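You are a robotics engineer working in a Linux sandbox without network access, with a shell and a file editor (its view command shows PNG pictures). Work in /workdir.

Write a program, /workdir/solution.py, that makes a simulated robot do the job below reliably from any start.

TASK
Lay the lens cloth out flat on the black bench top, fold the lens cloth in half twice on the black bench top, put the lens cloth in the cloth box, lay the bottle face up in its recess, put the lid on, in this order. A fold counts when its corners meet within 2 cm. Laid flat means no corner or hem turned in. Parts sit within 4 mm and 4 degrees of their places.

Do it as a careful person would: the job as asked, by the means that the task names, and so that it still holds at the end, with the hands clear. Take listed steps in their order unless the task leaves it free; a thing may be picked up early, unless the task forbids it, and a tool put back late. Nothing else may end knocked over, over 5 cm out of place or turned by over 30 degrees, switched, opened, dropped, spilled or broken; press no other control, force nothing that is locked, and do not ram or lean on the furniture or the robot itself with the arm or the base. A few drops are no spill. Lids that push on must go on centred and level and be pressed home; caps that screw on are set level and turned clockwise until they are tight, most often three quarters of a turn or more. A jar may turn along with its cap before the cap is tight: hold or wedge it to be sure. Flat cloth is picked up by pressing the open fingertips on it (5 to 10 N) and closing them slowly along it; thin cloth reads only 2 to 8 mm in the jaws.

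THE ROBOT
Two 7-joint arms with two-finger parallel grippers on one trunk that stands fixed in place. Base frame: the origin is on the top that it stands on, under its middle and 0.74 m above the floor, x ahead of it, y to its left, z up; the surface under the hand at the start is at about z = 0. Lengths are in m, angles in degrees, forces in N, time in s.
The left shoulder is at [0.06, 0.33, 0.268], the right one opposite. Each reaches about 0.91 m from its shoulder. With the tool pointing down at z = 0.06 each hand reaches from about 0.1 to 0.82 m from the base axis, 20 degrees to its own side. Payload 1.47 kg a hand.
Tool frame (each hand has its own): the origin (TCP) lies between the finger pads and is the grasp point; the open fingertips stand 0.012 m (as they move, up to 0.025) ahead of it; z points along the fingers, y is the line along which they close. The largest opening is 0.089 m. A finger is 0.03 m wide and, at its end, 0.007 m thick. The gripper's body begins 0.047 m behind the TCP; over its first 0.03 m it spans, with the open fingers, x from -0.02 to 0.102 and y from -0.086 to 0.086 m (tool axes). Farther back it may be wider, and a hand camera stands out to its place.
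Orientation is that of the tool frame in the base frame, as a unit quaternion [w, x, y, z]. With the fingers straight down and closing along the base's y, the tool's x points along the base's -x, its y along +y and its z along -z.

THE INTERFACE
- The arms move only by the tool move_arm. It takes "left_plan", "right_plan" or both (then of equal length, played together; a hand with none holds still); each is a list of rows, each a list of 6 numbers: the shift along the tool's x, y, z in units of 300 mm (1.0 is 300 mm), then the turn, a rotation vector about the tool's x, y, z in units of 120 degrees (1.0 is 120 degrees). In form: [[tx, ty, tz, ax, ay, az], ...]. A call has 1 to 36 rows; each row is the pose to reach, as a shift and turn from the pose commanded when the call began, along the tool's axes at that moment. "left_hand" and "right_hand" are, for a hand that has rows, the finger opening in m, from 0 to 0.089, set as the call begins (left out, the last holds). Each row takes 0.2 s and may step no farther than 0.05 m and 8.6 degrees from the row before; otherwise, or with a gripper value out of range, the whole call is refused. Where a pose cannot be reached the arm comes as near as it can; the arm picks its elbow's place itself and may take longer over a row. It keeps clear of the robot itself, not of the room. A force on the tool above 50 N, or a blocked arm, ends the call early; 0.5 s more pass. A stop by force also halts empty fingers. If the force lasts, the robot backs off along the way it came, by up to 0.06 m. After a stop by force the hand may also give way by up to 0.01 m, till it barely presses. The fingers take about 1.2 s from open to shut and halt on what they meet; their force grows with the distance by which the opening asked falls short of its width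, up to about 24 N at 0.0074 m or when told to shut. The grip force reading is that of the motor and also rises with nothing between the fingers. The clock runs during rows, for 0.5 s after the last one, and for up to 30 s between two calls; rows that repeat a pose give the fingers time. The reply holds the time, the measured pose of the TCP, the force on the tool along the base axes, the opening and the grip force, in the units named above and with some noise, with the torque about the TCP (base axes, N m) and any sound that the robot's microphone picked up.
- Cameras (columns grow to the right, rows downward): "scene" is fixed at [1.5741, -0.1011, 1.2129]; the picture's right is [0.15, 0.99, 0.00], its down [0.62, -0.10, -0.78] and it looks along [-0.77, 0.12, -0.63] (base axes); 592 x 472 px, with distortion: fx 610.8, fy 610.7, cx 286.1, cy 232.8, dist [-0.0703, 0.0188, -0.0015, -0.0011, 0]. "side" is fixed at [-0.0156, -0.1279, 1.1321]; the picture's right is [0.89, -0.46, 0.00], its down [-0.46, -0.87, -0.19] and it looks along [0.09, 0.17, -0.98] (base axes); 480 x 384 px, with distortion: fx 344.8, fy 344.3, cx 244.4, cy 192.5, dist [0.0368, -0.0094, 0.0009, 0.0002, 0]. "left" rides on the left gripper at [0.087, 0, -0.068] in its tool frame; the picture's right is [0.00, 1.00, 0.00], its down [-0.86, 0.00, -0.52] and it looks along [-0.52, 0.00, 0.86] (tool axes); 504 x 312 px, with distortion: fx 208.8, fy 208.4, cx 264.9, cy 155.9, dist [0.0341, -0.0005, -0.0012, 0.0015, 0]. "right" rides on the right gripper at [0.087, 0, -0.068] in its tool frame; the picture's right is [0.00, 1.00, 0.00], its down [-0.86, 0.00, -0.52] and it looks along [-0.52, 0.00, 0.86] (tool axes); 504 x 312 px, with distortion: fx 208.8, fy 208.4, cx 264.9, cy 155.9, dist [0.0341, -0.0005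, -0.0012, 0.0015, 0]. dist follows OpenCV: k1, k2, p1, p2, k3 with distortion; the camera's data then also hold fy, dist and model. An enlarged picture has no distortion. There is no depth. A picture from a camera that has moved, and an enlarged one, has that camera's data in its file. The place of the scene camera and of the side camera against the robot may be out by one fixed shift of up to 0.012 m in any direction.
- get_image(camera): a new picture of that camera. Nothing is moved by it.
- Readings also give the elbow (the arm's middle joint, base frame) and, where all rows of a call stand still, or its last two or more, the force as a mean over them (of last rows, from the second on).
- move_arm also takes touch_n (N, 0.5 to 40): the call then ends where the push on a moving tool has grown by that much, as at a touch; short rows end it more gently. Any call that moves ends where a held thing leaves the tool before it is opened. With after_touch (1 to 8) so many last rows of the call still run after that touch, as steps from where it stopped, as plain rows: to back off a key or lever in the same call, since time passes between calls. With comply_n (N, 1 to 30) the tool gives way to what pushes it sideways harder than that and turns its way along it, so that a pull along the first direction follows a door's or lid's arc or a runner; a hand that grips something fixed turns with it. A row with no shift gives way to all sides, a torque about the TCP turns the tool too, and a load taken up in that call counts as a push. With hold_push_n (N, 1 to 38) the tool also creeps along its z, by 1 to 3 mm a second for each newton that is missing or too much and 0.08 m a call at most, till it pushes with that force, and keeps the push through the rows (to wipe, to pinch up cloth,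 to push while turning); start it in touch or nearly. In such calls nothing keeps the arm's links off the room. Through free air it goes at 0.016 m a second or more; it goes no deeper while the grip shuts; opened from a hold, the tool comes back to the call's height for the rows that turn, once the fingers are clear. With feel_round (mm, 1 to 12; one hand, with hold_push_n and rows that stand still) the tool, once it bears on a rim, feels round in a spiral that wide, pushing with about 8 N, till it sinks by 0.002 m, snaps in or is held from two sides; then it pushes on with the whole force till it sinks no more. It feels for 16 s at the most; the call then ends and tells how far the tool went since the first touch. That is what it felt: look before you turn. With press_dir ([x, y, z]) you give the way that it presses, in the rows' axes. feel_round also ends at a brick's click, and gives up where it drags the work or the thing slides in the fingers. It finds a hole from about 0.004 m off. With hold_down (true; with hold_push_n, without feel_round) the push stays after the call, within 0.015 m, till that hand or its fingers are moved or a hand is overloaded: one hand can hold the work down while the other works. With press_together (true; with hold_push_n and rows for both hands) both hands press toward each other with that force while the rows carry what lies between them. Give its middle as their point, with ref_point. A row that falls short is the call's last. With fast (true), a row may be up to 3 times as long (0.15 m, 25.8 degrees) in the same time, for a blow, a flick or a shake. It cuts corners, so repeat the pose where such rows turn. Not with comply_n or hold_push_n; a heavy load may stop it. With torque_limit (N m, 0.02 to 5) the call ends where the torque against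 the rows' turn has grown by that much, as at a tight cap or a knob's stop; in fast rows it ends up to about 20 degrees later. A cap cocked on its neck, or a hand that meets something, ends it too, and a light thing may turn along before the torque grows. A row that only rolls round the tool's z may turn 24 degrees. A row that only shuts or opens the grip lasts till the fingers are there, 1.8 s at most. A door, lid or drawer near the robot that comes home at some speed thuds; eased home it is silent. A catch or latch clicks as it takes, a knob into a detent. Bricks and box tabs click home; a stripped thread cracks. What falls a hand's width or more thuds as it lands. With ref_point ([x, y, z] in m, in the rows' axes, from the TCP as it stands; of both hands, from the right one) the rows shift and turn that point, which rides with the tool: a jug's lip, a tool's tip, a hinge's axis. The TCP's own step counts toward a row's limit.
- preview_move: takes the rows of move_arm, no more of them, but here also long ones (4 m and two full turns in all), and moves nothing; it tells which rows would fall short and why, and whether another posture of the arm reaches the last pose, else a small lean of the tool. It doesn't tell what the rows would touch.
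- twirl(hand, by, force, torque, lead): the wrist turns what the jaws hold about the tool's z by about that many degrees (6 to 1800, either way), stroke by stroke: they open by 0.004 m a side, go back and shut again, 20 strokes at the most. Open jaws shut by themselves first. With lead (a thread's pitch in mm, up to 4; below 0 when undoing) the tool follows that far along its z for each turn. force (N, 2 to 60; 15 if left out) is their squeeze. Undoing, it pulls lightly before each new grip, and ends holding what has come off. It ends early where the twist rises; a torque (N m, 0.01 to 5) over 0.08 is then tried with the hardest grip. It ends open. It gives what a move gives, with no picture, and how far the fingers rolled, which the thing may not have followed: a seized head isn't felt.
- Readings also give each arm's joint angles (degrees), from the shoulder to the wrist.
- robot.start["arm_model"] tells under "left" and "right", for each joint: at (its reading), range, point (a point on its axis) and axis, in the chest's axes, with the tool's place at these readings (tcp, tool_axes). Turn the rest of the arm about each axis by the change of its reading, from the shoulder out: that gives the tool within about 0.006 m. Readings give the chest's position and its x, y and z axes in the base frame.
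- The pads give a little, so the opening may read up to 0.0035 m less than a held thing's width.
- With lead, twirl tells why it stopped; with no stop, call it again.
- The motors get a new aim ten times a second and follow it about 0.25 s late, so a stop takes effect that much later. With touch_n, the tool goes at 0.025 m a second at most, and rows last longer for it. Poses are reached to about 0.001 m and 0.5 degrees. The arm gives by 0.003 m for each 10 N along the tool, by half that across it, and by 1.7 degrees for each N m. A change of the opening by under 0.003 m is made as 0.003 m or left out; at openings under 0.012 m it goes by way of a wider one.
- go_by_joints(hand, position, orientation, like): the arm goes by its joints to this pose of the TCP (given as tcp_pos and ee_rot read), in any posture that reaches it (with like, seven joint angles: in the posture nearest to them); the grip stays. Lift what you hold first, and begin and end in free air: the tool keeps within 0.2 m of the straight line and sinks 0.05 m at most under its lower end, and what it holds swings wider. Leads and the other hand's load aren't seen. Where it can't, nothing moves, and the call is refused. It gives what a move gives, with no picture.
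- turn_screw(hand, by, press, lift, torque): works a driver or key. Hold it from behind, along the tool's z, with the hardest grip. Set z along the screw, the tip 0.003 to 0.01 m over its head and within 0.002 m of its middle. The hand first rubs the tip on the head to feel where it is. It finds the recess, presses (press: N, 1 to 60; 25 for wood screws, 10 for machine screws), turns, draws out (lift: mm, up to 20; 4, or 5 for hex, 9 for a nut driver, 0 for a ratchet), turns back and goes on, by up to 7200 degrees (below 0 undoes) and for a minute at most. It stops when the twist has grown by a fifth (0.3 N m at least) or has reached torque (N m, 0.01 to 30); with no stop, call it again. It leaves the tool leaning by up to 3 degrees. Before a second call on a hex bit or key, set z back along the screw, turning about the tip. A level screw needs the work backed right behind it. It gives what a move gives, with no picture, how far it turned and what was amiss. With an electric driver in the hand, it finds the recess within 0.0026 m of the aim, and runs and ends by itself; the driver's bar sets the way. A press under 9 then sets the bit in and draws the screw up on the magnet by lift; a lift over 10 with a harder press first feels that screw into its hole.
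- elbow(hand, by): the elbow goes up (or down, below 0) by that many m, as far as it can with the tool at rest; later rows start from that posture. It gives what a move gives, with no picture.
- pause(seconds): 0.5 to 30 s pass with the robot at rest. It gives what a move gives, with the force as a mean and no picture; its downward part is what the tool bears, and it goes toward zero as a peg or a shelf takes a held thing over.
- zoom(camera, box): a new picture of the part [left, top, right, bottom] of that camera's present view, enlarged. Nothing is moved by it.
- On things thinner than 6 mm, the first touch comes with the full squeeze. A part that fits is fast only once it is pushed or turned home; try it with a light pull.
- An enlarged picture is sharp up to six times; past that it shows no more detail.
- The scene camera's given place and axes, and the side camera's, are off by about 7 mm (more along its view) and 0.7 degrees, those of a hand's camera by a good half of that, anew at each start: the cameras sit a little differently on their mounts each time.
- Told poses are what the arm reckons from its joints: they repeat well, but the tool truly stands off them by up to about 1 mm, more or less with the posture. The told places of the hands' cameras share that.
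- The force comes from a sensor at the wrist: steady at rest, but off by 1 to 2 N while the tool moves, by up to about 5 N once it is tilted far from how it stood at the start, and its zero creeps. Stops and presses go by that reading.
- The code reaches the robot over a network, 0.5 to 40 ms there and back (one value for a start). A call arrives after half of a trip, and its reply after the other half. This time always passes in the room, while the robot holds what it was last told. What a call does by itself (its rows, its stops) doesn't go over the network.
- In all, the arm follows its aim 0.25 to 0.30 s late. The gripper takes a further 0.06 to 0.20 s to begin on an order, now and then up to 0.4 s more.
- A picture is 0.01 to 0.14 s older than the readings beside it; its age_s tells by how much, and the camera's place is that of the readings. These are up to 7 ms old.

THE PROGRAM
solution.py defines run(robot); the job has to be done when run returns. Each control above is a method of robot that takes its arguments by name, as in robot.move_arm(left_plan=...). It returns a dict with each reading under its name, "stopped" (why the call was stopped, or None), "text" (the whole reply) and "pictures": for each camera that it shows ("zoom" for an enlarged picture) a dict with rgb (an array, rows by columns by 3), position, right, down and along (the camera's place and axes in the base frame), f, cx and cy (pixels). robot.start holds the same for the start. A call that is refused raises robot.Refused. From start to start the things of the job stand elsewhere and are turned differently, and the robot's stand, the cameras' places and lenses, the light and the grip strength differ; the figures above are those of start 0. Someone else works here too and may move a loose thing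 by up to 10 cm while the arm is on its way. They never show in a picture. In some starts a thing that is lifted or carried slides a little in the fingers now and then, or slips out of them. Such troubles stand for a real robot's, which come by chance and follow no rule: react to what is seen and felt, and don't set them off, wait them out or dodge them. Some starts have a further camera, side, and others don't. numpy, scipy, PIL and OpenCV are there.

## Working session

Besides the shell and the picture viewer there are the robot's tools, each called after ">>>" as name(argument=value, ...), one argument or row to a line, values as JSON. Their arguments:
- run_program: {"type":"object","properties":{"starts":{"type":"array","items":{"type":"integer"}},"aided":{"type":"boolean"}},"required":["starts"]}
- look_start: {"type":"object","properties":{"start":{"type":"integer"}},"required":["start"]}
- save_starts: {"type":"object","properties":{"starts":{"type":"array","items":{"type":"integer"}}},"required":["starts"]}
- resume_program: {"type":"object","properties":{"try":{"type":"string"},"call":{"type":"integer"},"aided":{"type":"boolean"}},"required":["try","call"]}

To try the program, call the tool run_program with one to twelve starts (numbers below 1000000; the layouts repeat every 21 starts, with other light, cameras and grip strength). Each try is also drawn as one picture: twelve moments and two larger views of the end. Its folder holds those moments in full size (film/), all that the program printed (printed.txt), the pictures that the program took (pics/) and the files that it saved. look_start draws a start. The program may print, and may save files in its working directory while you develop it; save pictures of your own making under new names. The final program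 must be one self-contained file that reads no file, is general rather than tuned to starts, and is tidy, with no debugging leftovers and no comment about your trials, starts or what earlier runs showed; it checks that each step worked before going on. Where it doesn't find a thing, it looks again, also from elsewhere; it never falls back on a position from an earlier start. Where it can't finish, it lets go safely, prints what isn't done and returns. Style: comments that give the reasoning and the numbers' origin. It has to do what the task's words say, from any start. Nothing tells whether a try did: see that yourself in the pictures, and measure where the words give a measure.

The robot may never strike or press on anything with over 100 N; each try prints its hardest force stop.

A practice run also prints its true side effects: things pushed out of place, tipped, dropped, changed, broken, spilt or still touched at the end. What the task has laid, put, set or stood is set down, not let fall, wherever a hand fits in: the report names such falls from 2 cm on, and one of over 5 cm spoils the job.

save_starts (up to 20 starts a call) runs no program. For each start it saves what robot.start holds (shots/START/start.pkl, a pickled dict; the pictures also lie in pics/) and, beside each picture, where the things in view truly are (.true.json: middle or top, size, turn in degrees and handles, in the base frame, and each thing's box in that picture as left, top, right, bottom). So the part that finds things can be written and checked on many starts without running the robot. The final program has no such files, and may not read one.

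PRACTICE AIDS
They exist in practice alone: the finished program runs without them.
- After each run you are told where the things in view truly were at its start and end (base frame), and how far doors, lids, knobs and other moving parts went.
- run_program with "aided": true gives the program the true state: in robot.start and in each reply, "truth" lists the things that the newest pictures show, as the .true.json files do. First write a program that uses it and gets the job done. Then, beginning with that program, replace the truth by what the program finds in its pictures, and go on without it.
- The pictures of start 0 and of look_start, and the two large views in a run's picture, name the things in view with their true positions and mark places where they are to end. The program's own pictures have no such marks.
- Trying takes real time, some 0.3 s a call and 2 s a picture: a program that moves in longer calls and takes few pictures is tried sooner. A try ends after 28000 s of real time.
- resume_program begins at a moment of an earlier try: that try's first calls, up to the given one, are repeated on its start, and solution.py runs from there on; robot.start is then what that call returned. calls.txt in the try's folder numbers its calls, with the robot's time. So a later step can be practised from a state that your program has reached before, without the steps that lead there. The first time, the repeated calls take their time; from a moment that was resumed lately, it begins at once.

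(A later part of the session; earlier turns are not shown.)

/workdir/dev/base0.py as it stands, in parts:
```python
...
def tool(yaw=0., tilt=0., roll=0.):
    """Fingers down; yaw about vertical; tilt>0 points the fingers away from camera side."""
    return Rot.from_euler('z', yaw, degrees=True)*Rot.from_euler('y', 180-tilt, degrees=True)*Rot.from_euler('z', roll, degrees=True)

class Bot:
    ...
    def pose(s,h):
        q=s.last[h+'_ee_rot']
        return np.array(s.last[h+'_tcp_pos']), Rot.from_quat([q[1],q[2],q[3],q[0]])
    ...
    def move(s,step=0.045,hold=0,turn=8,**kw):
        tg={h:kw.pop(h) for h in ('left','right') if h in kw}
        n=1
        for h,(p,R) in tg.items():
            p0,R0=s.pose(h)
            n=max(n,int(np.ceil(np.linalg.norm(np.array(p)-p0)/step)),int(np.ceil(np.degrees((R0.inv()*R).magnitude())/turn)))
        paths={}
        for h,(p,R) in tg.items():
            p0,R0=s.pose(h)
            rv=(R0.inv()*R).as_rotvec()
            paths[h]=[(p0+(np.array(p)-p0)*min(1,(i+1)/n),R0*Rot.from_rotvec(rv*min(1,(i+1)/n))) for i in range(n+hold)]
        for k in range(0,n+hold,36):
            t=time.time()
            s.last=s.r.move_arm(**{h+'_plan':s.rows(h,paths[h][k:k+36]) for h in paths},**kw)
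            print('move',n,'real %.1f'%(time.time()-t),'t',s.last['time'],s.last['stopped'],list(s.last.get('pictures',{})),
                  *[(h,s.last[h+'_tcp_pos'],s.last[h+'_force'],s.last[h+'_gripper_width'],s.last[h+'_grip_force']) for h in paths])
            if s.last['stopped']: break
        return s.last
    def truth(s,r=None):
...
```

View /workdir/runs/003_start0/film.png

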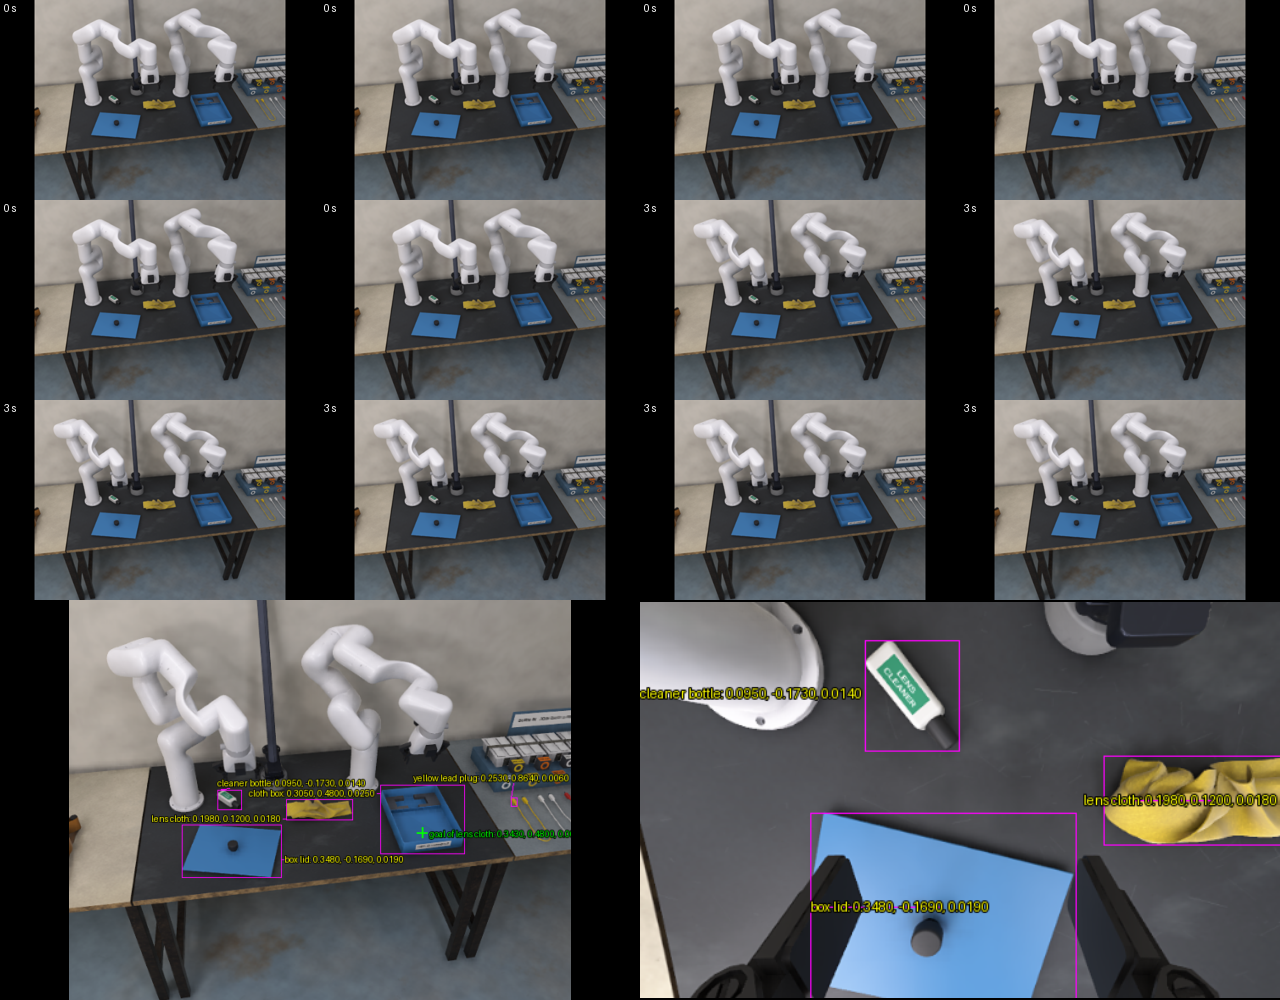

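```bash
cd /workdir; cat > dev/mont.py <<'EOF'
import sys,cv2,numpy as np,os
def mont(files,out,cols=3,W=600):
    ims=[]
    for f in files:
        im=cv2.imread(f); im=cv2.resize(im,(W,int(im.shape[0]*W/im.shape[1])),interpolation=cv2.INTER_CUBIC if W>im.shape[1] else cv2.INTER_AREA)
        cv2.putText(im,os.path.basename(f)[:-4],(4,14),0,0.5,(0,0,255),1)
        ims.append(im)
    rows=[]
    for k in range(0,len(ims),cols):
        r=ims[k:k+cols]; H=max(i.shape[0] for i in r)
        r=[np.pad(i,((0,H-i.shape[0]),(0,0),(0,0))) for i in r]
        while len(r)<cols: r.append(r[0]*0)
        rows.append(np.hstack(r))
    cv2.imwrite(out,np.vstack(rows))
if __name__=='__main__':
    mont(sys.argv[4:],sys.argv[1],int(sys.argv[2]),int(sys.argv[3]))
EOF
python3 dev/mont.py tmp/a.png 2 800 runs/003_start0/pics/00[4578]_zoom.png runs/003_start0/pics/011_zoom.png runs/003_start0/pics/003_right.png
```

```text
(no output)
```

View /workdir/tmp/a.png

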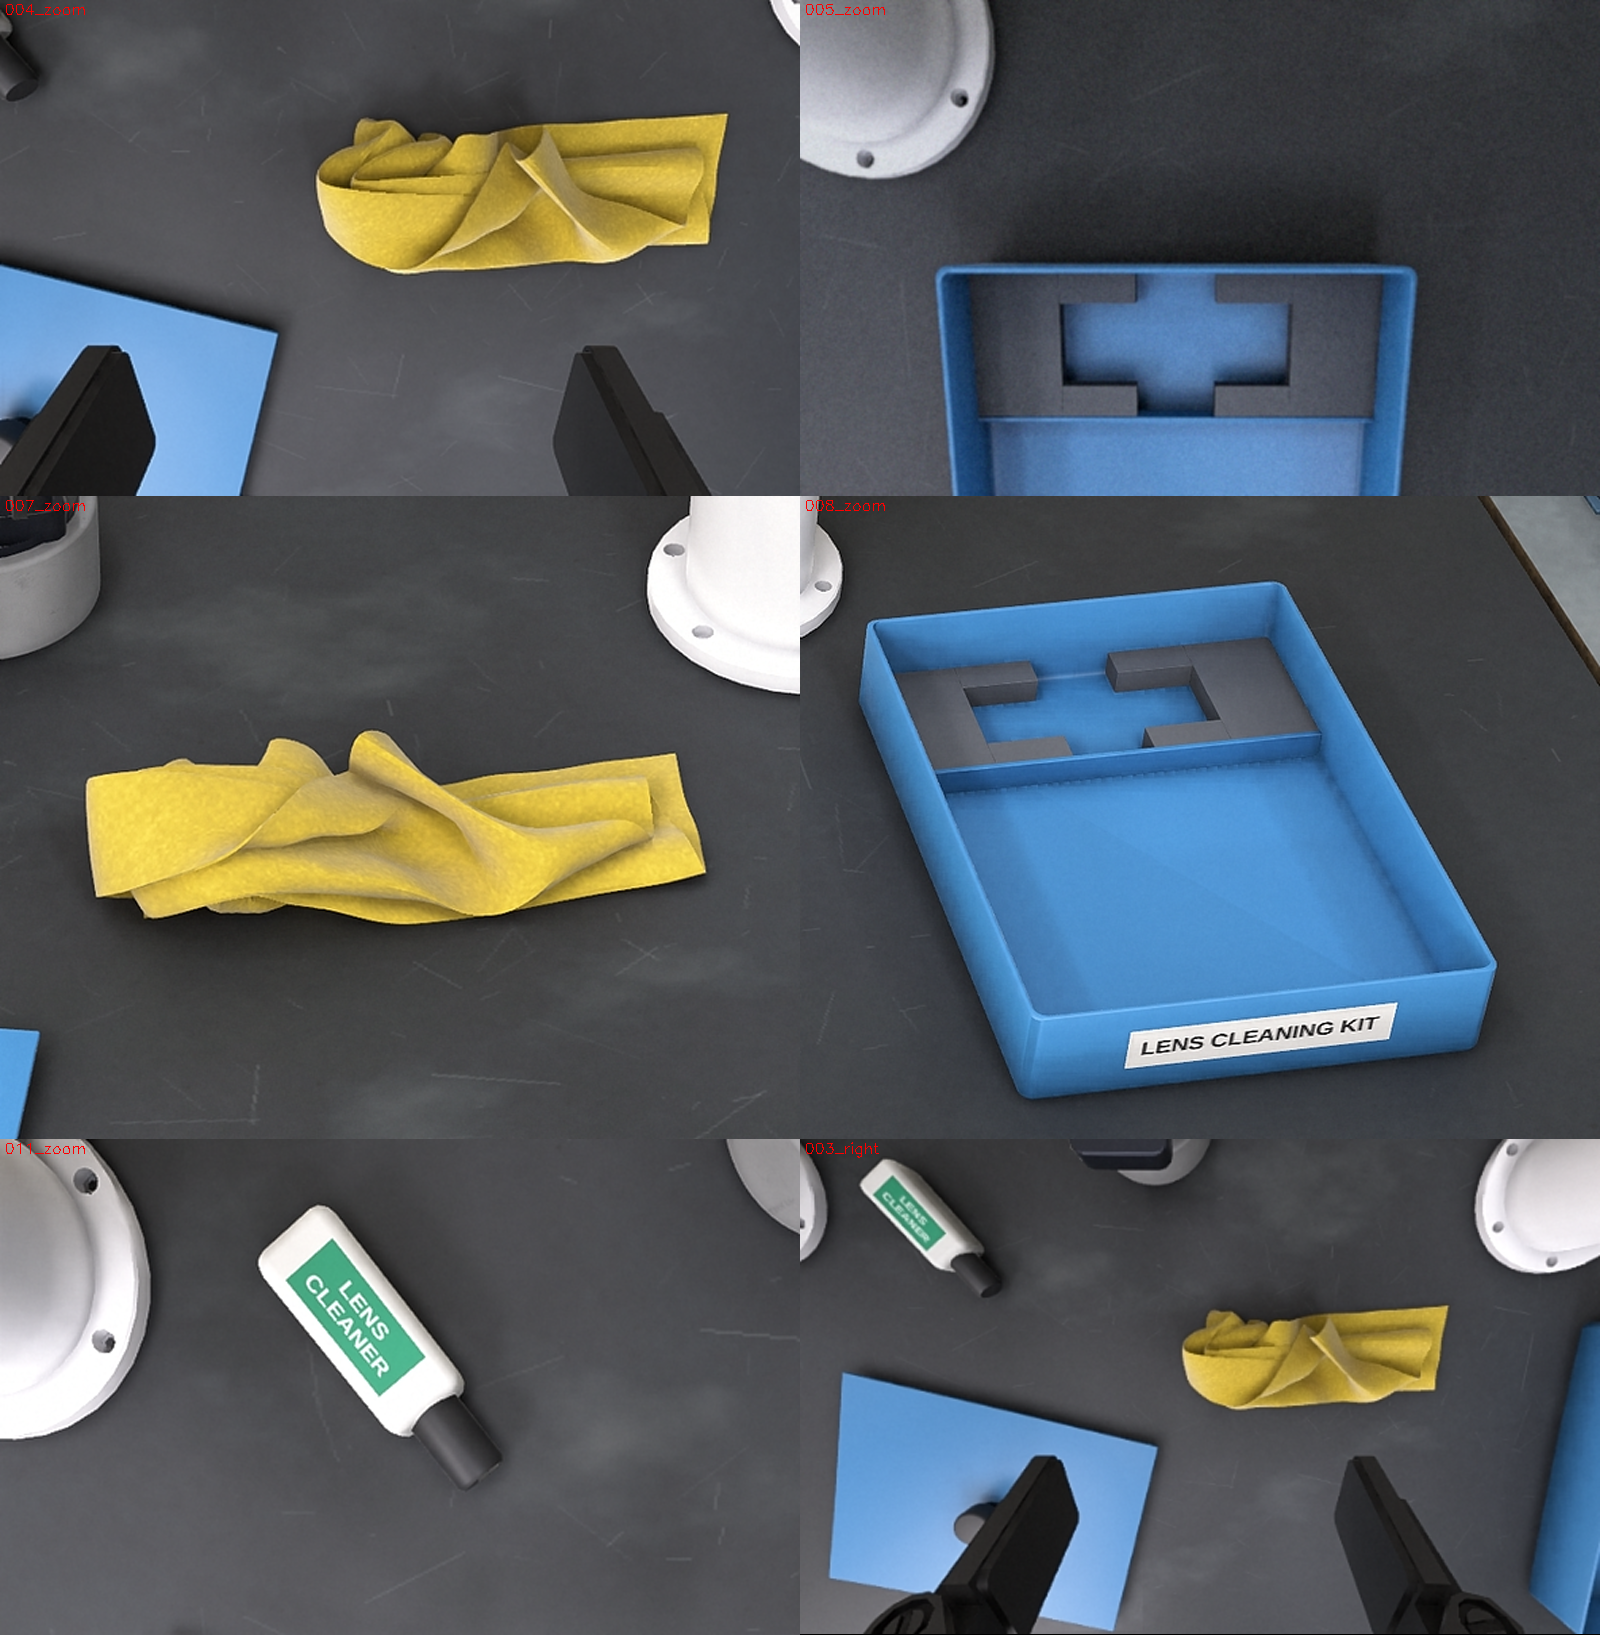

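```bash
cd /workdir; cat >> dev/base0.py <<'EOF'
    def cloth(s):
        for t in s.last.get('truth',[]):
            if t['name']=='lens cloth':
                print('   cloth',t['own_corners'],t['lies_open'],'top',t['top_z']); return t
    def look(s,cam,P,rad):
        pic=s.r.start['pictures'][cam]
        if cam in('left','right'):
            p,R=s.pose(cam); c=p+R.apply([0.087,0,-0.068]); ax=R.apply([[0,1,0],[-.857,0,-.516],[-.516,0,.857]])
        else:
            c=pic['position']; ax=np.array([pic['right'],pic['down'],pic['along']])
        d=ax@(np.array(P)-c); u=pic['cx']+pic['f']*d[0]/d[2]; v=pic['cy']+pic['f']*d[1]/d[2]; r=pic['f']*rad/d[2]
        H,W=pic['rgb'].shape[:2]
        box=[max(0,u-r),max(0,v-r),min(W,u+r),min(H,v+r)]
        return s.r.zoom(camera=cam,box=[int(x) for x in box])['pictures']['zoom']
EOF
cat dev/base0.py - > solution.py <<'EOF'
def run(robot):
    b=Bot(robot)
    c=np.array([0.149,0.259,0])+[0.015,-0.015,0]
    R=tool(45)
    b.move(left=([0.3,0.6,0.3],tool(0)),right=([0.3,0.1,0.25],tool(0)))
    b.move(right=(c+[0,0,0.06],R),right_hand=0.04,hold=2)
    b.move(right=(c+[0,0,0.005],R),touch_n=4,step=0.01)
    b.look('scene',c,0.12)
    p,_=b.pose('right')
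    b.move(right=(p,R),hold=8,right_hand=0.0,hold_push_n=6)
    b.look('scene',c,0.12)
    b.look('right',c,0.06)
    b.move(right=(c+[0,0,0.1],R)); b.cloth()
    b.look('scene',c,0.2)
    b.move(right=([0.3,0.12,0.5],tool(0)),hold=3); b.cloth()
    b.look('scene',[0.3,0.12,0.28],0.28)
    b.move(left=([0.3,0.42,0.2],tool(-90,55)))
    for yaw in (0,45,90,135):
        b.move(right=([0.3,0.12,0.5],tool(yaw)),hold=3); b.cloth()
        b.look('scene',[0.3,0.12,0.28],0.28)
        b.look('left',[0.3,0.12,0.28],0.28)
EOF
```

```text
(no output)
```

>>> run_program(
  starts=[0],
  aided=true,
)

```text
start 0: the program ran to its end; ended at 22 s after 24 calls; force stops 0; side effects: none; picture: runs/004_start0/film.png
truly, at the start (base frame, m): lens cloth middle [0.198, 0.12, 0.018], its own corners [[0.213, 0.042, 0.001], [0.172, 0.126, 0.001], [0.149, 0.259, 0.001], [0.158, 0.145, 0.028]], 19% lying open; black bench top top [0.165, 0.13, 0.0], turned 90.0 degrees; cloth box top [0.343, 0.48, 0.004], turned 90.0 degrees; cleaner bottle middle [0.095, -0.173, 0.014], turned 38.0 degrees; box lid middle [0.348, -0.169, 0.019], turned 165.0 degrees; cloth box middle [0.305, 0.48, 0.025], turned 90.0 degrees
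truly, at the end (base frame, m): lens cloth middle [0.198, 0.12, 0.018], its own corners [[0.213, 0.042, 0.001], [0.172, 0.126, 0.001], [0.149, 0.259, 0.001], [0.158, 0.145, 0.028]], 19% lying open; black bench top top [0.165, 0.13, 0.0], turned 90.0 degrees; cloth box top [0.343, 0.48, 0.004], turned 90.0 degrees; cleaner bottle middle [0.095, -0.173, 0.014], turned 38.0 degrees; box lid middle [0.348, -0.169, 0.019], turned 165.0 degrees; cloth box middle [0.305, 0.48, 0.025], turned 90.0 degrees
move 5 real 1.2 t 2.4 None [] ('left', [0.301, 0.5998, 0.2997], [0.2, 0.0, 0.0], 0.0888, 0.1) ('right', [0.3, 0.0998, 0.2502], [0.1, -0.1, 0.0], 0.0888, 0.1)
move 7 real 1.3 t 4.2 None [] ('right', [0.1945, 0.2114, 0.1028], [0.1, -0.5, 0.0], 0.04, 0.0)
move 11 real 0.5 t 4.9 None [] ('right', [0.1945, 0.2113, 0.1021], [0.1, -0.3, 0.1], 0.04, 0.0)
move 2 real 1.6 t 7.5 None [] ('right', [0.1946, 0.2119, 0.0853], [-0.2, 0.0, -0.1], 0.0, 19.2)
move 2 real 0.5 t 8.3 None [] ('right', [0.1946, 0.2119, 0.0852], [-0.1, -0.1, -0.1], 0.0, 18.7)
   cloth [[0.213, 0.042, 0.001], [0.172, 0.126, 0.001], [0.149, 0.259, 0.001], [0.158, 0.145, 0.028]] 0.19 top 0.051
move 10 real 1.9 t 11.5 None [] ('right', [0.298, 0.1201, 0.5007], [-0.1, -0.1, 0.0], 0.0, 18.8)
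   cloth [[0.213, 0.042, 0.001], [0.172, 0.126, 0.001], [0.149, 0.259, 0.001], [0.158, 0.145, 0.028]] 0.19 top 0.051
move 13 real 2.2 t 15.5 None [] ('left', [0.2994, 0.4199, 0.2003], [0.3, 0.2, -0.2], 0.0888, 0.1)
move 1 real 1.0 t 16.8 None [] ('right', [0.3003, 0.1198, 0.4998], [-0.1, -0.1, 0.1], 0.0, 19.1)
   cloth [[0.213, 0.042, 0.001], [0.172, 0.126, 0.001], [0.149, 0.259, 0.001], [0.158, 0.145, 0.028]] 0.19 top 0.051
move 6 real 1.4 t 19.2 None [] ('right', [0.2998, 0.1198, 0.5003], [0.1, -0.1, -0.2], 0.0, 19.4)
   cloth [[0.213, 0.042, 0.001], [0.172, 0.126, 0.001], [0.149, 0.259, 0.001], [0.158, 0.145, 0.028]] 0.19 top 0.051
move 6 real 1.5 t 21.4 None [] ('right', [0.2993, 0.1198, 0.4992], [0.0, 0.1, 0.1], 0.0, 19.0)
   cloth [[0.213, 0.042, 0.001], [0.172, 0.126, 0.001], [0.149, 0.259, 0.001], [0.158, 0.145, 0.028]] 0.19 top 0.051
move 8 real 0.5 t 22.2 None [] ('right', [0.299, 0.1186, 0.4985], [-0.2, -0.4, 0.1], 0.0, 19.3)
   cloth [[0.213, 0.042, 0.001], [0.172, 0.126, 0.001], [0.149, 0.259, 0.001], [0.158, 0.145, 0.028]] 0.19 top 0.051
```

```bash
cd /workdir; cut -c1-300 runs/004_start0/printed.txt | head -8
```

```text
move 5 real 1.2 t 2.4 None [] ('left', [0.301, 0.5998, 0.2997], [0.2, 0.0, 0.0], 0.0888, 0.1) ('right', [0.3, 0.0998, 0.2502], [0.1, -0.1, 0.0], 0.0888, 0.1)
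move 7 real 1.3 t 4.2 None [] ('right', [0.1945, 0.2114, 0.1028], [0.1, -0.5, 0.0], 0.04, 0.0)
move 11 real 0.5 t 4.9 None [] ('right', [0.1945, 0.2113, 0.1021], [0.1, -0.3, 0.1], 0.04, 0.0)
move 2 real 1.6 t 7.5 None [] ('right', [0.1946, 0.2119, 0.0853], [-0.2, 0.0, -0.1], 0.0, 19.2)
move 2 real 0.5 t 8.3 None [] ('right', [0.1946, 0.2119, 0.0852], [-0.1, -0.1, -0.1], 0.0, 18.7)
   cloth [[0.213, 0.042, 0.001], [0.172, 0.126, 0.001], [0.149, 0.259, 0.001], [0.158, 0.145, 0.028]] 0.19 top 0.051
move 10 real 1.9 t 11.5 None [] ('right', [0.298, 0.1201, 0.5007], [-0.1, -0.1, 0.0], 0.0, 18.8)
   cloth [[0.213, 0.042, 0.001], [0.172, 0.126, 0.001], [0.149, 0.259, 0.001], [0.158, 0.145, 0.028]] 0.19 top 0.051
```

View /workdir/runs/004_start0/film.png

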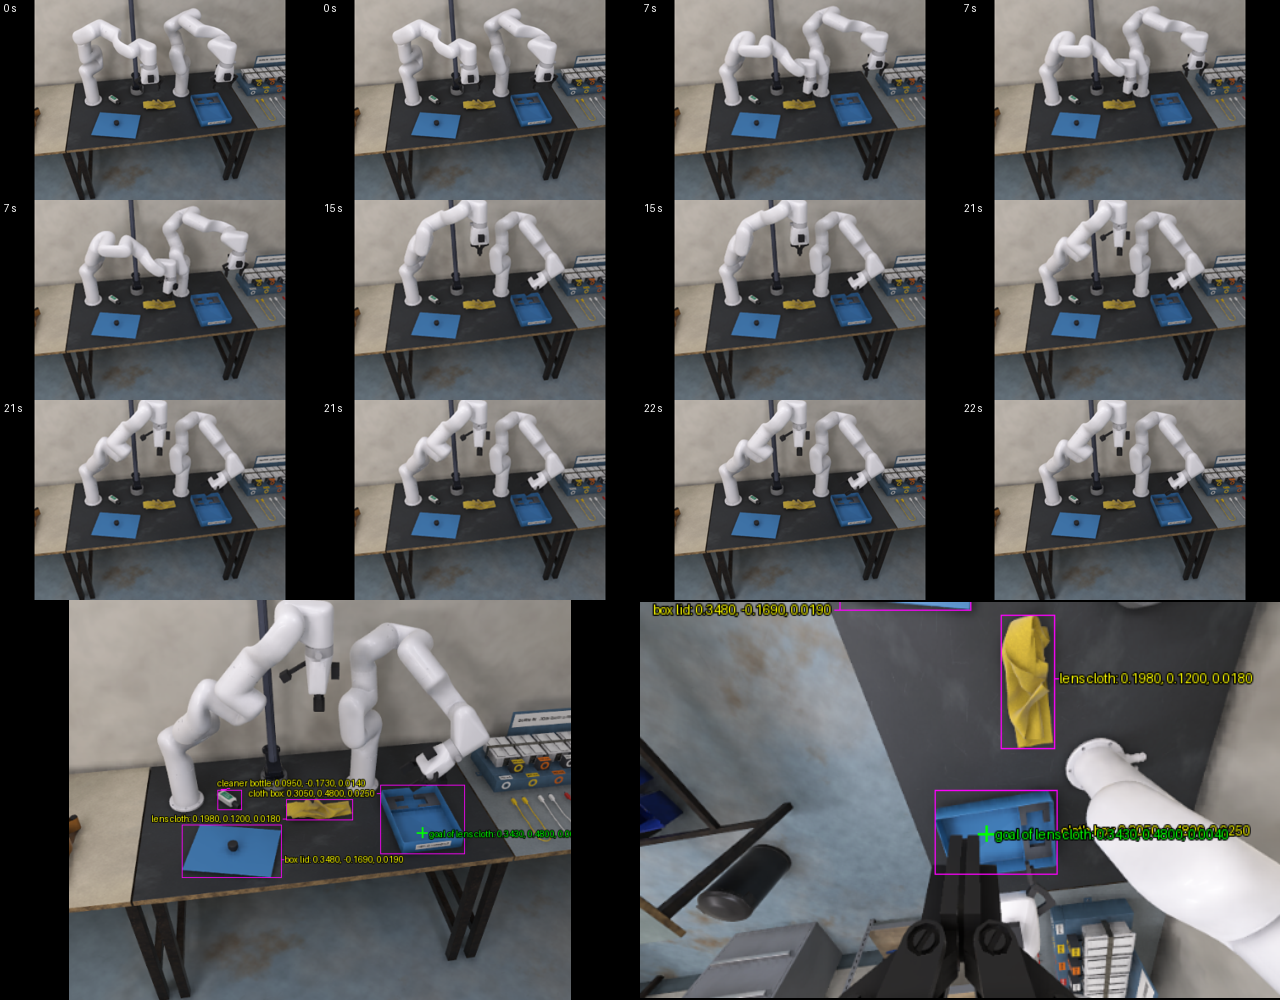

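```bash
cd /workdir; python3 - <<'EOF'
import re
s=open('dev/base0.py').read()
s=s.replace("            if s.last['stopped']: break\n","""            extra=[l for l in s.last['text'].split('\\n') if not l.startswith(('time:','left_','right_','chest','left joints allow','right joints allow'))]
            if extra: print('   !!',extra)
            print('      j',*[s.last[h+'_joint angles'] for h in paths])
            if s.last['stopped']: break
""")
open('dev/base0.py','w').write(s)
import json
for i in (1,2,5,14,16,19,8):
    print(i,[t['own_corners'] for t in json.load(open(f'shots/{i}/pics/000_scene.true.json'))['things'] if t['name']=='lens cloth'])
EOF
cat dev/base0.py - > solution.py <<'EOF'
def run(robot):
    b=Bot(robot)
    t=[t for t in robot.start['truth'] if t['name']=='lens cloth'][0]
    cs=np.array(t['own_corners']); m=np.array(t['centre'])
    c=cs[np.argmax(np.linalg.norm(cs-m,axis=1))].copy(); c[2]=0; m[2]=0
    c+=0.015*(m-c)/np.linalg.norm(m-c)
    R=tool(0)
    b.move(left=([0.35,0.45,0.3],tool(0)),right=([0.3,0.0,0.25],tool(0)))
    b.move(right=(c+[0,0,0.04],R),right_hand=0.04,hold=2)
    b.move(right=(c+[0,0,0.005],R),touch_n=4,step=0.01)
    b.look('scene',c,0.12)
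    p,_=b.pose('right')
    b.move(right=(p,R),hold=8,right_hand=0.0,hold_push_n=6)
    b.look('scene',c,0.12)
    b.look('right',c,0.06)
    b.move(right=(c+[0,0,0.1],R)); b.cloth()
    b.look('scene',c,0.2)
    H=np.array([0.3,0.0,0.5])
    b.move(right=(H,tool(0)),hold=3); b.cloth()
    b.move(left=([0.3,0.32,0.2],tool(-90,55)))
    for yaw in (0,-45,-90,-135):
        b.move(right=(H,tool(yaw)),hold=3); b.cloth()
        b.look('scene',H-[0,0,0.22],0.28)
        b.look('left',H-[0,0,0.22],0.28)
EOF
```

```text
1 [[[0.276, -0.08, 0.001], [0.208, -0.026, 0.001], [0.163, 0.104, 0.001], [0.221, -0.018, 0.063]]]
2 [[[0.269, -0.047, 0.001], [0.246, 0.034, 0.001], [0.214, 0.162, 0.001], [0.307, 0.046, 0.001]]]
5 [[[0.271, 0.034, 0.001], [0.192, 0.08, 0.001], [0.086, 0.146, 0.001], [0.159, 0.085, 0.005]]]
14 [[[0.308, -0.017, 0.001], [0.246, 0.016, 0.001], [0.186, 0.137, 0.002], [0.216, 0.011, 0.029]]]
16 [[[0.247, 0.023, 0.001], [0.227, 0.113, 0.001], [0.167, 0.225, 0.001], [0.266, 0.088, 0.053]]]
19 [[[0.355, -0.031, 0.001], [0.276, 0.034, 0.003], [0.219, 0.134, 0.001], [0.371, 0.099, 0.001]]]
8 [[[0.284, 0.001, 0.001], [0.22, 0.058, 0.001], [0.178, 0.186, 0.001], [0.187, 0.1, 0.001]]]
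```

>>> run_program(
  starts=[19],
  aided=true,
)

```text
start 19: the program ran to its end; ended at 23 s after 23 calls; force stops 0; side effects: lens cloth is still touched; picture: runs/005_start19/film.png
truly, at the start (base frame, m): lens cloth middle [0.311, 0.031, 0.017], its own corners [[0.355, -0.031, 0.001], [0.276, 0.034, 0.003], [0.219, 0.134, 0.001], [0.371, 0.099, 0.001]], 22% lying open; black bench top top [0.165, 0.03, 0.0], turned 90.0 degrees; cloth box top [0.343, 0.38, 0.004], turned 90.0 degrees; cleaner bottle middle [0.076, -0.133, 0.014], turned -148.0 degrees; box lid middle [0.282, -0.42, 0.019], turned 90.0 degrees; cloth box middle [0.305, 0.38, 0.025], turned 90.0 degrees
truly, at the end (base frame, m): lens cloth middle [0.283, -0.011, 0.325], its own corners [[0.302, -0.061, 0.146], [0.336, 0.027, 0.178], [0.336, 0.008, 0.487], [0.258, 0.0, 0.35]], 11% lying open; black bench top top [0.165, 0.03, 0.0], turned 90.0 degrees; cloth box top [0.343, 0.38, 0.004], turned 90.0 degrees; cleaner bottle middle [0.076, -0.133, 0.014], turned -148.0 degrees; box lid middle [0.282, -0.42, 0.019], turned 90.0 degrees; cloth box middle [0.305, 0.38, 0.025], turned 90.0 degrees
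ht hand): the force on the tool changed by as much as was asked; the commanded pose now lies on the row's line, as far along as the tool got [] ('right', [0.2292, 0.1231, 0.0275], [0.0, 0.1, 1.2], 0.0399, 0.3)
   !! ["stopped in row 3 (right hand): the force on the tool changed by as much as was asked; the commanded pose now lies on the row's line, as far along as the tool got"]
      j [65.2, 21.9, 4.2, 125.5, -2.5, 32.6, -108.8]
move 1 real 6.3 t 8.4 None [] ('right', [0.2295, 0.1235, 0.0276], [-0.9, -1.8, 6.6], 0.0032, 5.7)
      j [65.3, 22.0, 4.1, 125.1, -3.2, 33.1, -108.4]
move 2 real 4.2 t 9.4 None [] ('right', [0.228, 0.1212, 0.0959], [0.2, -0.3, -0.1], 0.0028, 5.4)
      j [63.8, 12.9, 5.8, 124.6, -1.9, 42.6, -108.8]
   cloth [[0.355, -0.03, 0.001], [0.268, 0.036, 0.003], [0.199, 0.134, 0.073], [0.351, 0.13, 0.005]] 0.22 top 0.086
move 10 real 13.5 t 12.5 None [] ('right', [0.2999, 0.0001, 0.5007], [0.2, -0.4, -0.2], 0.0028, 5.5)
      j [53.1, -3.8, 0.8, 75.1, 0.1, 108.8, -125.8]
   cloth [[0.34, 0.048, 0.152], [0.272, 0.002, 0.18], [0.269, 0.019, 0.486], [0.343, -0.034, 0.36]] 0.12 top 0.491
move 13 real 7.0 t 14.5 None [] ('left', [0.3272, 0.3888, 0.2542], [0.4, -0.4, 0.2], 0.0889, 0.1)
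   !! ['left hand out of reach, approached as far as the arm can: row 7 (row 7: joint 2, 7 at its end (1 is at the shoulder); short by 0.012 m and 8.0 degrees)']
      j [71.8, -115.8, -45.6, 145.3, -53.7, 110.4, -175.4]
move 1 real 3.7 t 15.8 None [] ('right', [0.3, 0.0001, 0.5006], [-0.2, -0.3, -0.2], 0.0028, 5.2)
      j [53.1, -3.8, 0.8, 75.1, 0.1, 108.7, -126.3]
   cloth [[0.338, 0.05, 0.152], [0.274, 0.001, 0.179], [0.269, 0.019, 0.486], [0.344, -0.035, 0.36]] 0.12 top 0.491
move 6 real 5.6 t 18.2 None [] ('right', [0.2999, 0.0003, 0.4996], [0.0, -0.2, -0.1], 0.0028, 5.1)
      j [50.9, -4.0, 2.8, 75.5, 0.3, 108.5, -81.5]
   cloth [[0.363, 0.013, 0.149], [0.278, 0.025, 0.178], [0.291, 0.036, 0.484], [0.306, -0.052, 0.355]] 0.12 top 0.489
move 6 real 8.0 t 20.8 None [] ('right', [0.3002, 0.0, 0.4998], [0.0, 0.1, -0.3], 0.0028, 5.4)
      j [48.8, -3.8, 4.9, 75.2, 0.0, 108.7, -36.0]
   cloth [[0.345, -0.043, 0.146], [0.309, 0.037, 0.177], [0.321, 0.031, 0.486], [0.268, -0.035, 0.353]] 0.11 top 0.49
move 6 real 7.2 t 23.2 None [] ('right', [0.2999, -0.0001, 0.5005], [0.0, -0.1, -0.1], 0.0028, 4.8)
      j [46.6, -4.1, 6.7, 75.4, 0.6, 108.5, 8.5]
   cloth [[0.302, -0.061, 0.146], [0.336, 0.027, 0.178], [0.336, 0.008, 0.487], [0.258, 0.0, 0.35]] 0.11 top 0.492
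```

```bash
cd /workdir; cut -c1-300 runs/005_start19/printed.txt | head -8; ls runs/005_start19/pics/*.png;  python3 dev/mont.py tmp/a.png 4 480 runs/005_start19/pics/*_zoom.png
```

```text
move 5 real 1.4 t 2.4 None [] ('left', [0.3506, 0.4495, 0.3008], [0.1, 0.2, -0.1], 0.0889, 0.1) ('right', [0.2994, -0.0001, 0.25], [0.2, 0.0, 0.3], 0.0889, 0.0)
      j [53.4, -60.1, -46.5, 130.9, -39.3, 97.1, -160.1] [56.0, -12.7, -1.8, 126.7, -0.5, 65.9, -125.6]
move 6 real 2.0 t 4.5 None [] ('right', [0.2287, 0.1225, 0.0407], [-0.2, -0.3, 0.0], 0.0399, 0.0)
      j [62.9, 20.0, 6.6, 125.6, -3.5, 34.6, -108.0]
move 4 real 2.9 t 6.0 stopped in row 3 (right hand): the force on the tool changed by as much as was asked; the commanded pose now lies on the row's line, as far along as the tool got [] ('right', [0.2292, 0.1231, 0.0275], [0.0, 0.1, 1.2], 0.0399, 0.3)
   !! ["stopped in row 3 (right hand): the force on the tool changed by as much as was asked; the commanded pose now lies on the row's line, as far along as the tool got"]
      j [65.2, 21.9, 4.2, 125.5, -2.5, 32.6, -108.8]
move 1 real 6.3 t 8.4 None [] ('right', [0.2295, 0.1235, 0.0276], [-0.9, -1.8, 6.6], 0.0032, 5.7)
runs/005_start19/pics/000_left.png
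runs/005_start19/pics/000_right.png
runs/005_start19/pics/000_scene.png
runs/005_start19/pics/000_side.png
runs/005_start19/pics/005_zoom.png
runs/005_start19/pics/007_zoom.png
runs/005_start19/pics/008_zoom.png
runs/005_start19/pics/010_zoom.png
runs/005_start19/pics/015_zoom.png
runs/005_start19/pics/016_zoom.png
runs/005_start19/pics/019_zoom.png
runs/005_start19/pics/020_zoom.png
runs/005_start19/pics/022_zoom.png
runs/005_start19/pics/023_zoom.png
runs/005_start19/pics/025_zoom.png
runs/005_start19/pics/026_zoom.png
```

View /workdir/tmp/a.png

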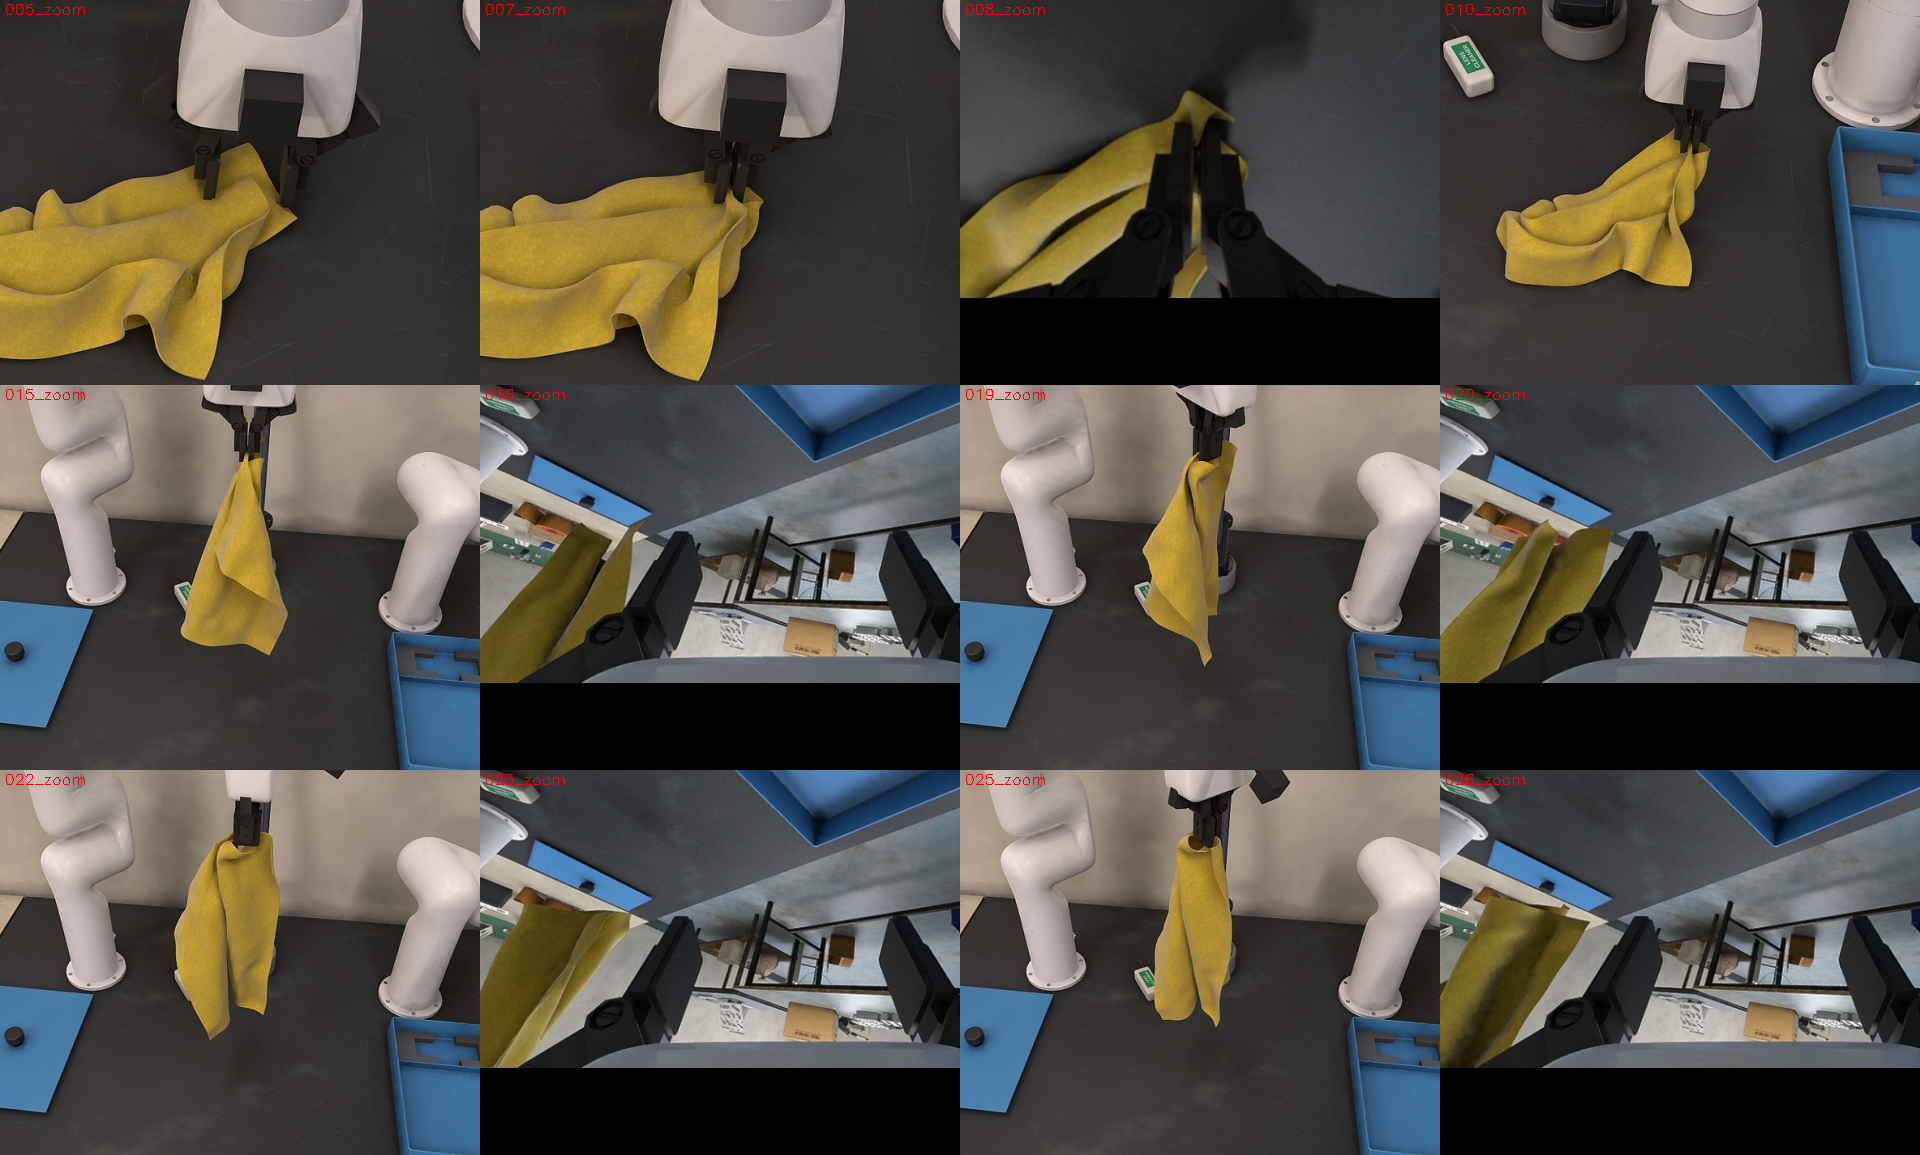

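```bash
cd /workdir; cat > dev/base1.py <<'EOF'
import time, pickle, json
import numpy as np, cv2
from scipy.spatial.transform import Rotation as Rot
np.set_printoptions(precision=3, suppress=True, linewidth=200)
SH={'left':np.array([0.06,0.33]),'right':np.array([0.06,-0.33])}
SIDE={'left':1,'right':-1}
def other(h): return 'left' if h=='right' else 'right'
def unit(v): v=np.asarray(v,float); return v/np.linalg.norm(v)
def dirn(a): return np.array([np.cos(np.radians(a)),np.sin(np.radians(a))])
def ang(v): return np.degrees(np.arctan2(v[1],v[0]))
def wrap(a,m=360): return (a+m/2)%m-m/2
def heading(h,p): return ang(np.asarray(p)[:2]-SH[h])
DOWN=Rot.from_euler('y',180,degrees=True)
# pose = [x,y,z,yaw,lx,ly]; yaw = direction of the camera side (tool +x); (lx,ly): the wrist leans that way by |l| degrees
def P(xy,z,yaw=0.,lean=(0,0)): return np.array([xy[0],xy[1],z,yaw,lean[0],lean[1]],float)
def rot(q): return Rot.from_rotvec([-q[5],q[4],0],degrees=True)*Rot.from_euler('z',q[3]-180,degrees=True)*DOWN
def unrot(R):
    up=-R.apply([0,0,1]); t=np.degrees(np.arccos(np.clip(up[2],-1,1))); n=np.hypot(*up[:2])
    l=up[:2]/n*t if n>1e-9 else np.zeros(2)
    x=(Rot.from_rotvec([-l[1],l[0],0],degrees=True).inv()*R).apply([1,0,0])
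    return [ang(x),l[0],l[1]]
def fixyaw(h,q):
    q=np.array(q,float); hd=heading(h,q); q[3]=hd+wrap(q[3]-hd); return q
def bestyaw(h,xy,yaw,m=180):
    hd=heading(h,xy); return hd+wrap(yaw-hd,m)

class Bot:
    def __init__(s, robot):
        s.r=robot; s.last=robot.start; s.cams={}
        s.T0=time.time()
    def frame(s,h):
        q=s.last[h+'_ee_rot']
        return np.array(s.last[h+'_tcp_pos']), Rot.from_quat([q[1],q[2],q[3],q[0]])
    def pose(s,h):
        p,R=s.frame(h); return fixyaw(h,np.r_[p,unrot(R)])
    def rows(s,h,poses):
        p0,R0=s.frame(h)
        return [list(R0.inv().apply(q[:3]-p0)/0.3)+list(np.degrees((R0.inv()*rot(q)).as_rotvec())/120) for q in poses]
    def plan(s,tg,step,turn,hold):
        tg={h:[fixyaw(h,q) for q in np.atleast_2d(v)] for h,v in tg.items()}
        cur={h:s.pose(h) for h in tg}; paths={h:[] for h in tg}
        for k in range(len(next(iter(tg.values())))):
            n=1
            for h in tg:
                d=tg[h][k]-cur[h]
                n=max(n,int(np.ceil(np.linalg.norm(d[:3])/step)),int(np.ceil(np.linalg.norm(d[3:])/turn)))
            for h in tg:
                paths[h]+=[cur[h]+(tg[h][k]-cur[h])*(i+1)/n for i in range(n)]; cur[h]=tg[h][k]
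        for h in tg: paths[h]+=[cur[h]]*hold
        return paths
    def move(s,step=0.045,hold=0,turn=7.5,**kw):
        tg={h:kw.pop(h) for h in ('left','right') if h in kw}
        if kw.get('fast'): step*=2.5; turn*=2.5
        paths=s.plan(tg,step,turn,hold); n=len(next(iter(paths.values())))
        for k in range(0,n,36):
            s.last=s.r.move_arm(**{h+'_plan':s.rows(h,paths[h][k:k+36]) for h in paths},**kw)
            s.log('move%d'%n,paths)
            if s.last['stopped']: break
        return s.last
    def log(s,what,hs):
        print('[%.0f real %.0f] %s'%(s.last['time'],time.time()-s.T0,what))
        for h in hs: print('    ',h,s.pose(h),'F',s.last[h+'_force'],'w',s.last[h+'_gripper_width'],s.last[h+'_grip_force'],'j',[int(x) for x in s.last[h+'_joint angles']])
        extra=[l for l in s.last['text'].split('\n') if not l.startswith(('time:','left_','right_','chest','left joints allow','right joints allow'))]
        if extra: print('   !!',extra)
    def joints(s,h,q):
        x,y,z,w=rot(q).as_quat(); hd=heading(h,q)
        like=[-SIDE[h]*hd,0,0,115,0,65,0]
        s.last=s.r.go_by_joints(hand=h,position=list(q[:3]),orientation=[w,x,y,z],like=like); s.log('joints',[h])
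    def cloth(s):
        for t in s.last.get('truth',[]):
            if t['name']=='lens cloth':
                print('   cloth',t['own_corners'],t['lies_open'],'top',t['top_z']); return t
    def thing(s,name):
        for t in s.last.get('truth',[]):
            if t['name']==name and 'centre' in t: return t
    def look(s,cam,Pt,rad):
        if cam not in s.cams:
            s.cams[cam]=s.r.start['pictures'].get(cam) or s.r.get_image(camera=cam)['pictures'][cam]
        pic=s.cams[cam]
        if cam in('left','right'):
            p,R=s.frame(cam); c=p+R.apply([0.087,0,-0.068]); ax=R.apply([[0,1,0],[-.857,0,-.516],[-.516,0,.857]])
        else:
            c=pic['position']; ax=np.array([pic['right'],pic['down'],pic['along']])
        d=ax@(np.array(Pt)-c); u=pic['cx']+pic['f']*d[0]/d[2]; v=pic['cy']+pic['f']*d[1]/d[2]; r=pic['f']*rad/d[2]
        H,W=pic['rgb'].shape[:2]
        box=[max(0,u-r),max(0,v-r),min(W,u+r),min(H,v+r)]
        return s.r.zoom(camera=cam,box=[int(x) for x in box])['pictures']['zoom']
EOF
cat dev/base1.py - > solution.py <<'EOF'
def run(robot):
    b=Bot(robot)
    b.log('start',['left','right'])
    print(time.time())
    b.joints('right',P((0.36,-0.25),0.3,15))
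    b.joints('left',P((0.36,0.25),0.3,-15))
    def pv(h,q):
        b_=b.plan({h:q},0.5,45,0)[h]
        r=robot.preview_move(**{h+'_plan':b.rows(h,b_)})
        return r['text'][:200]
    for h in ('left','right'):
        sg=SIDE[h]
        for xy in [(0.21,0.15),(0.21,0.2),(0.21,0.25),(0.22,0.3),(0.15,0.15),(0.1,0.15),(0.2,-0.1),(0.2,-0.15),(0.2,-0.2),(0.3,-0.3),(0.3,-0.35),(0.3,-0.4),(0.3,-0.45),(0.06,0.5),(0.0,0.48)]:
            if h=='left' and xy[1]<0.2 and xy[1]>-0.3: continue
            xy=(xy[0],xy[1]*sg)
            if h=='right' and xy[1]>0.05 : 
                if b.pose('left')[1]<0.5: b.move(left=P((0.3,0.6),0.3,45))
            if h=='left' and xy[1]<-0.05 : 
                if b.pose('right')[1]>-0.5: b.move(right=P((0.3,-0.6),0.3,-45))
            hd=heading(h,xy)
            for ln in (0,20):
                print(h,xy,ln,pv(h,P(xy,0.028,hd,dirn(hd)*ln*(1 if np.linalg.norm(xy-SH[h])<0.4 else -1))))
        b.move(left=P((0.36,0.25),0.3,-15),right=P((0.36,-0.25),0.3,15))
    # how near can the hands come to each other
    for yl,yr,ln in [(0,0,0),(0,0,15),(90,-90,0),(90,-90,15)]:
        b.move(left=P((0.36,0.15),0.15,yl,(0,ln)),right=P((0.36,-0.15),0.15,yr,(0,-ln)),left_hand=0.04,right_hand=0.04)
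        b.move(left=P((0.36,0.02),0.15,yl,(0,ln)),right=P((0.36,-0.02),0.15,yr,(0,-ln)),step=0.01)
        b.look('scene',[0.36,0,0.2],0.25)
        b.move(left=P((0.36,0.15),0.15,yl,(0,ln)),right=P((0.36,-0.15),0.15,yr,(0,-ln)))
    print(time.time())
EOF
```

```text
(no output)
```

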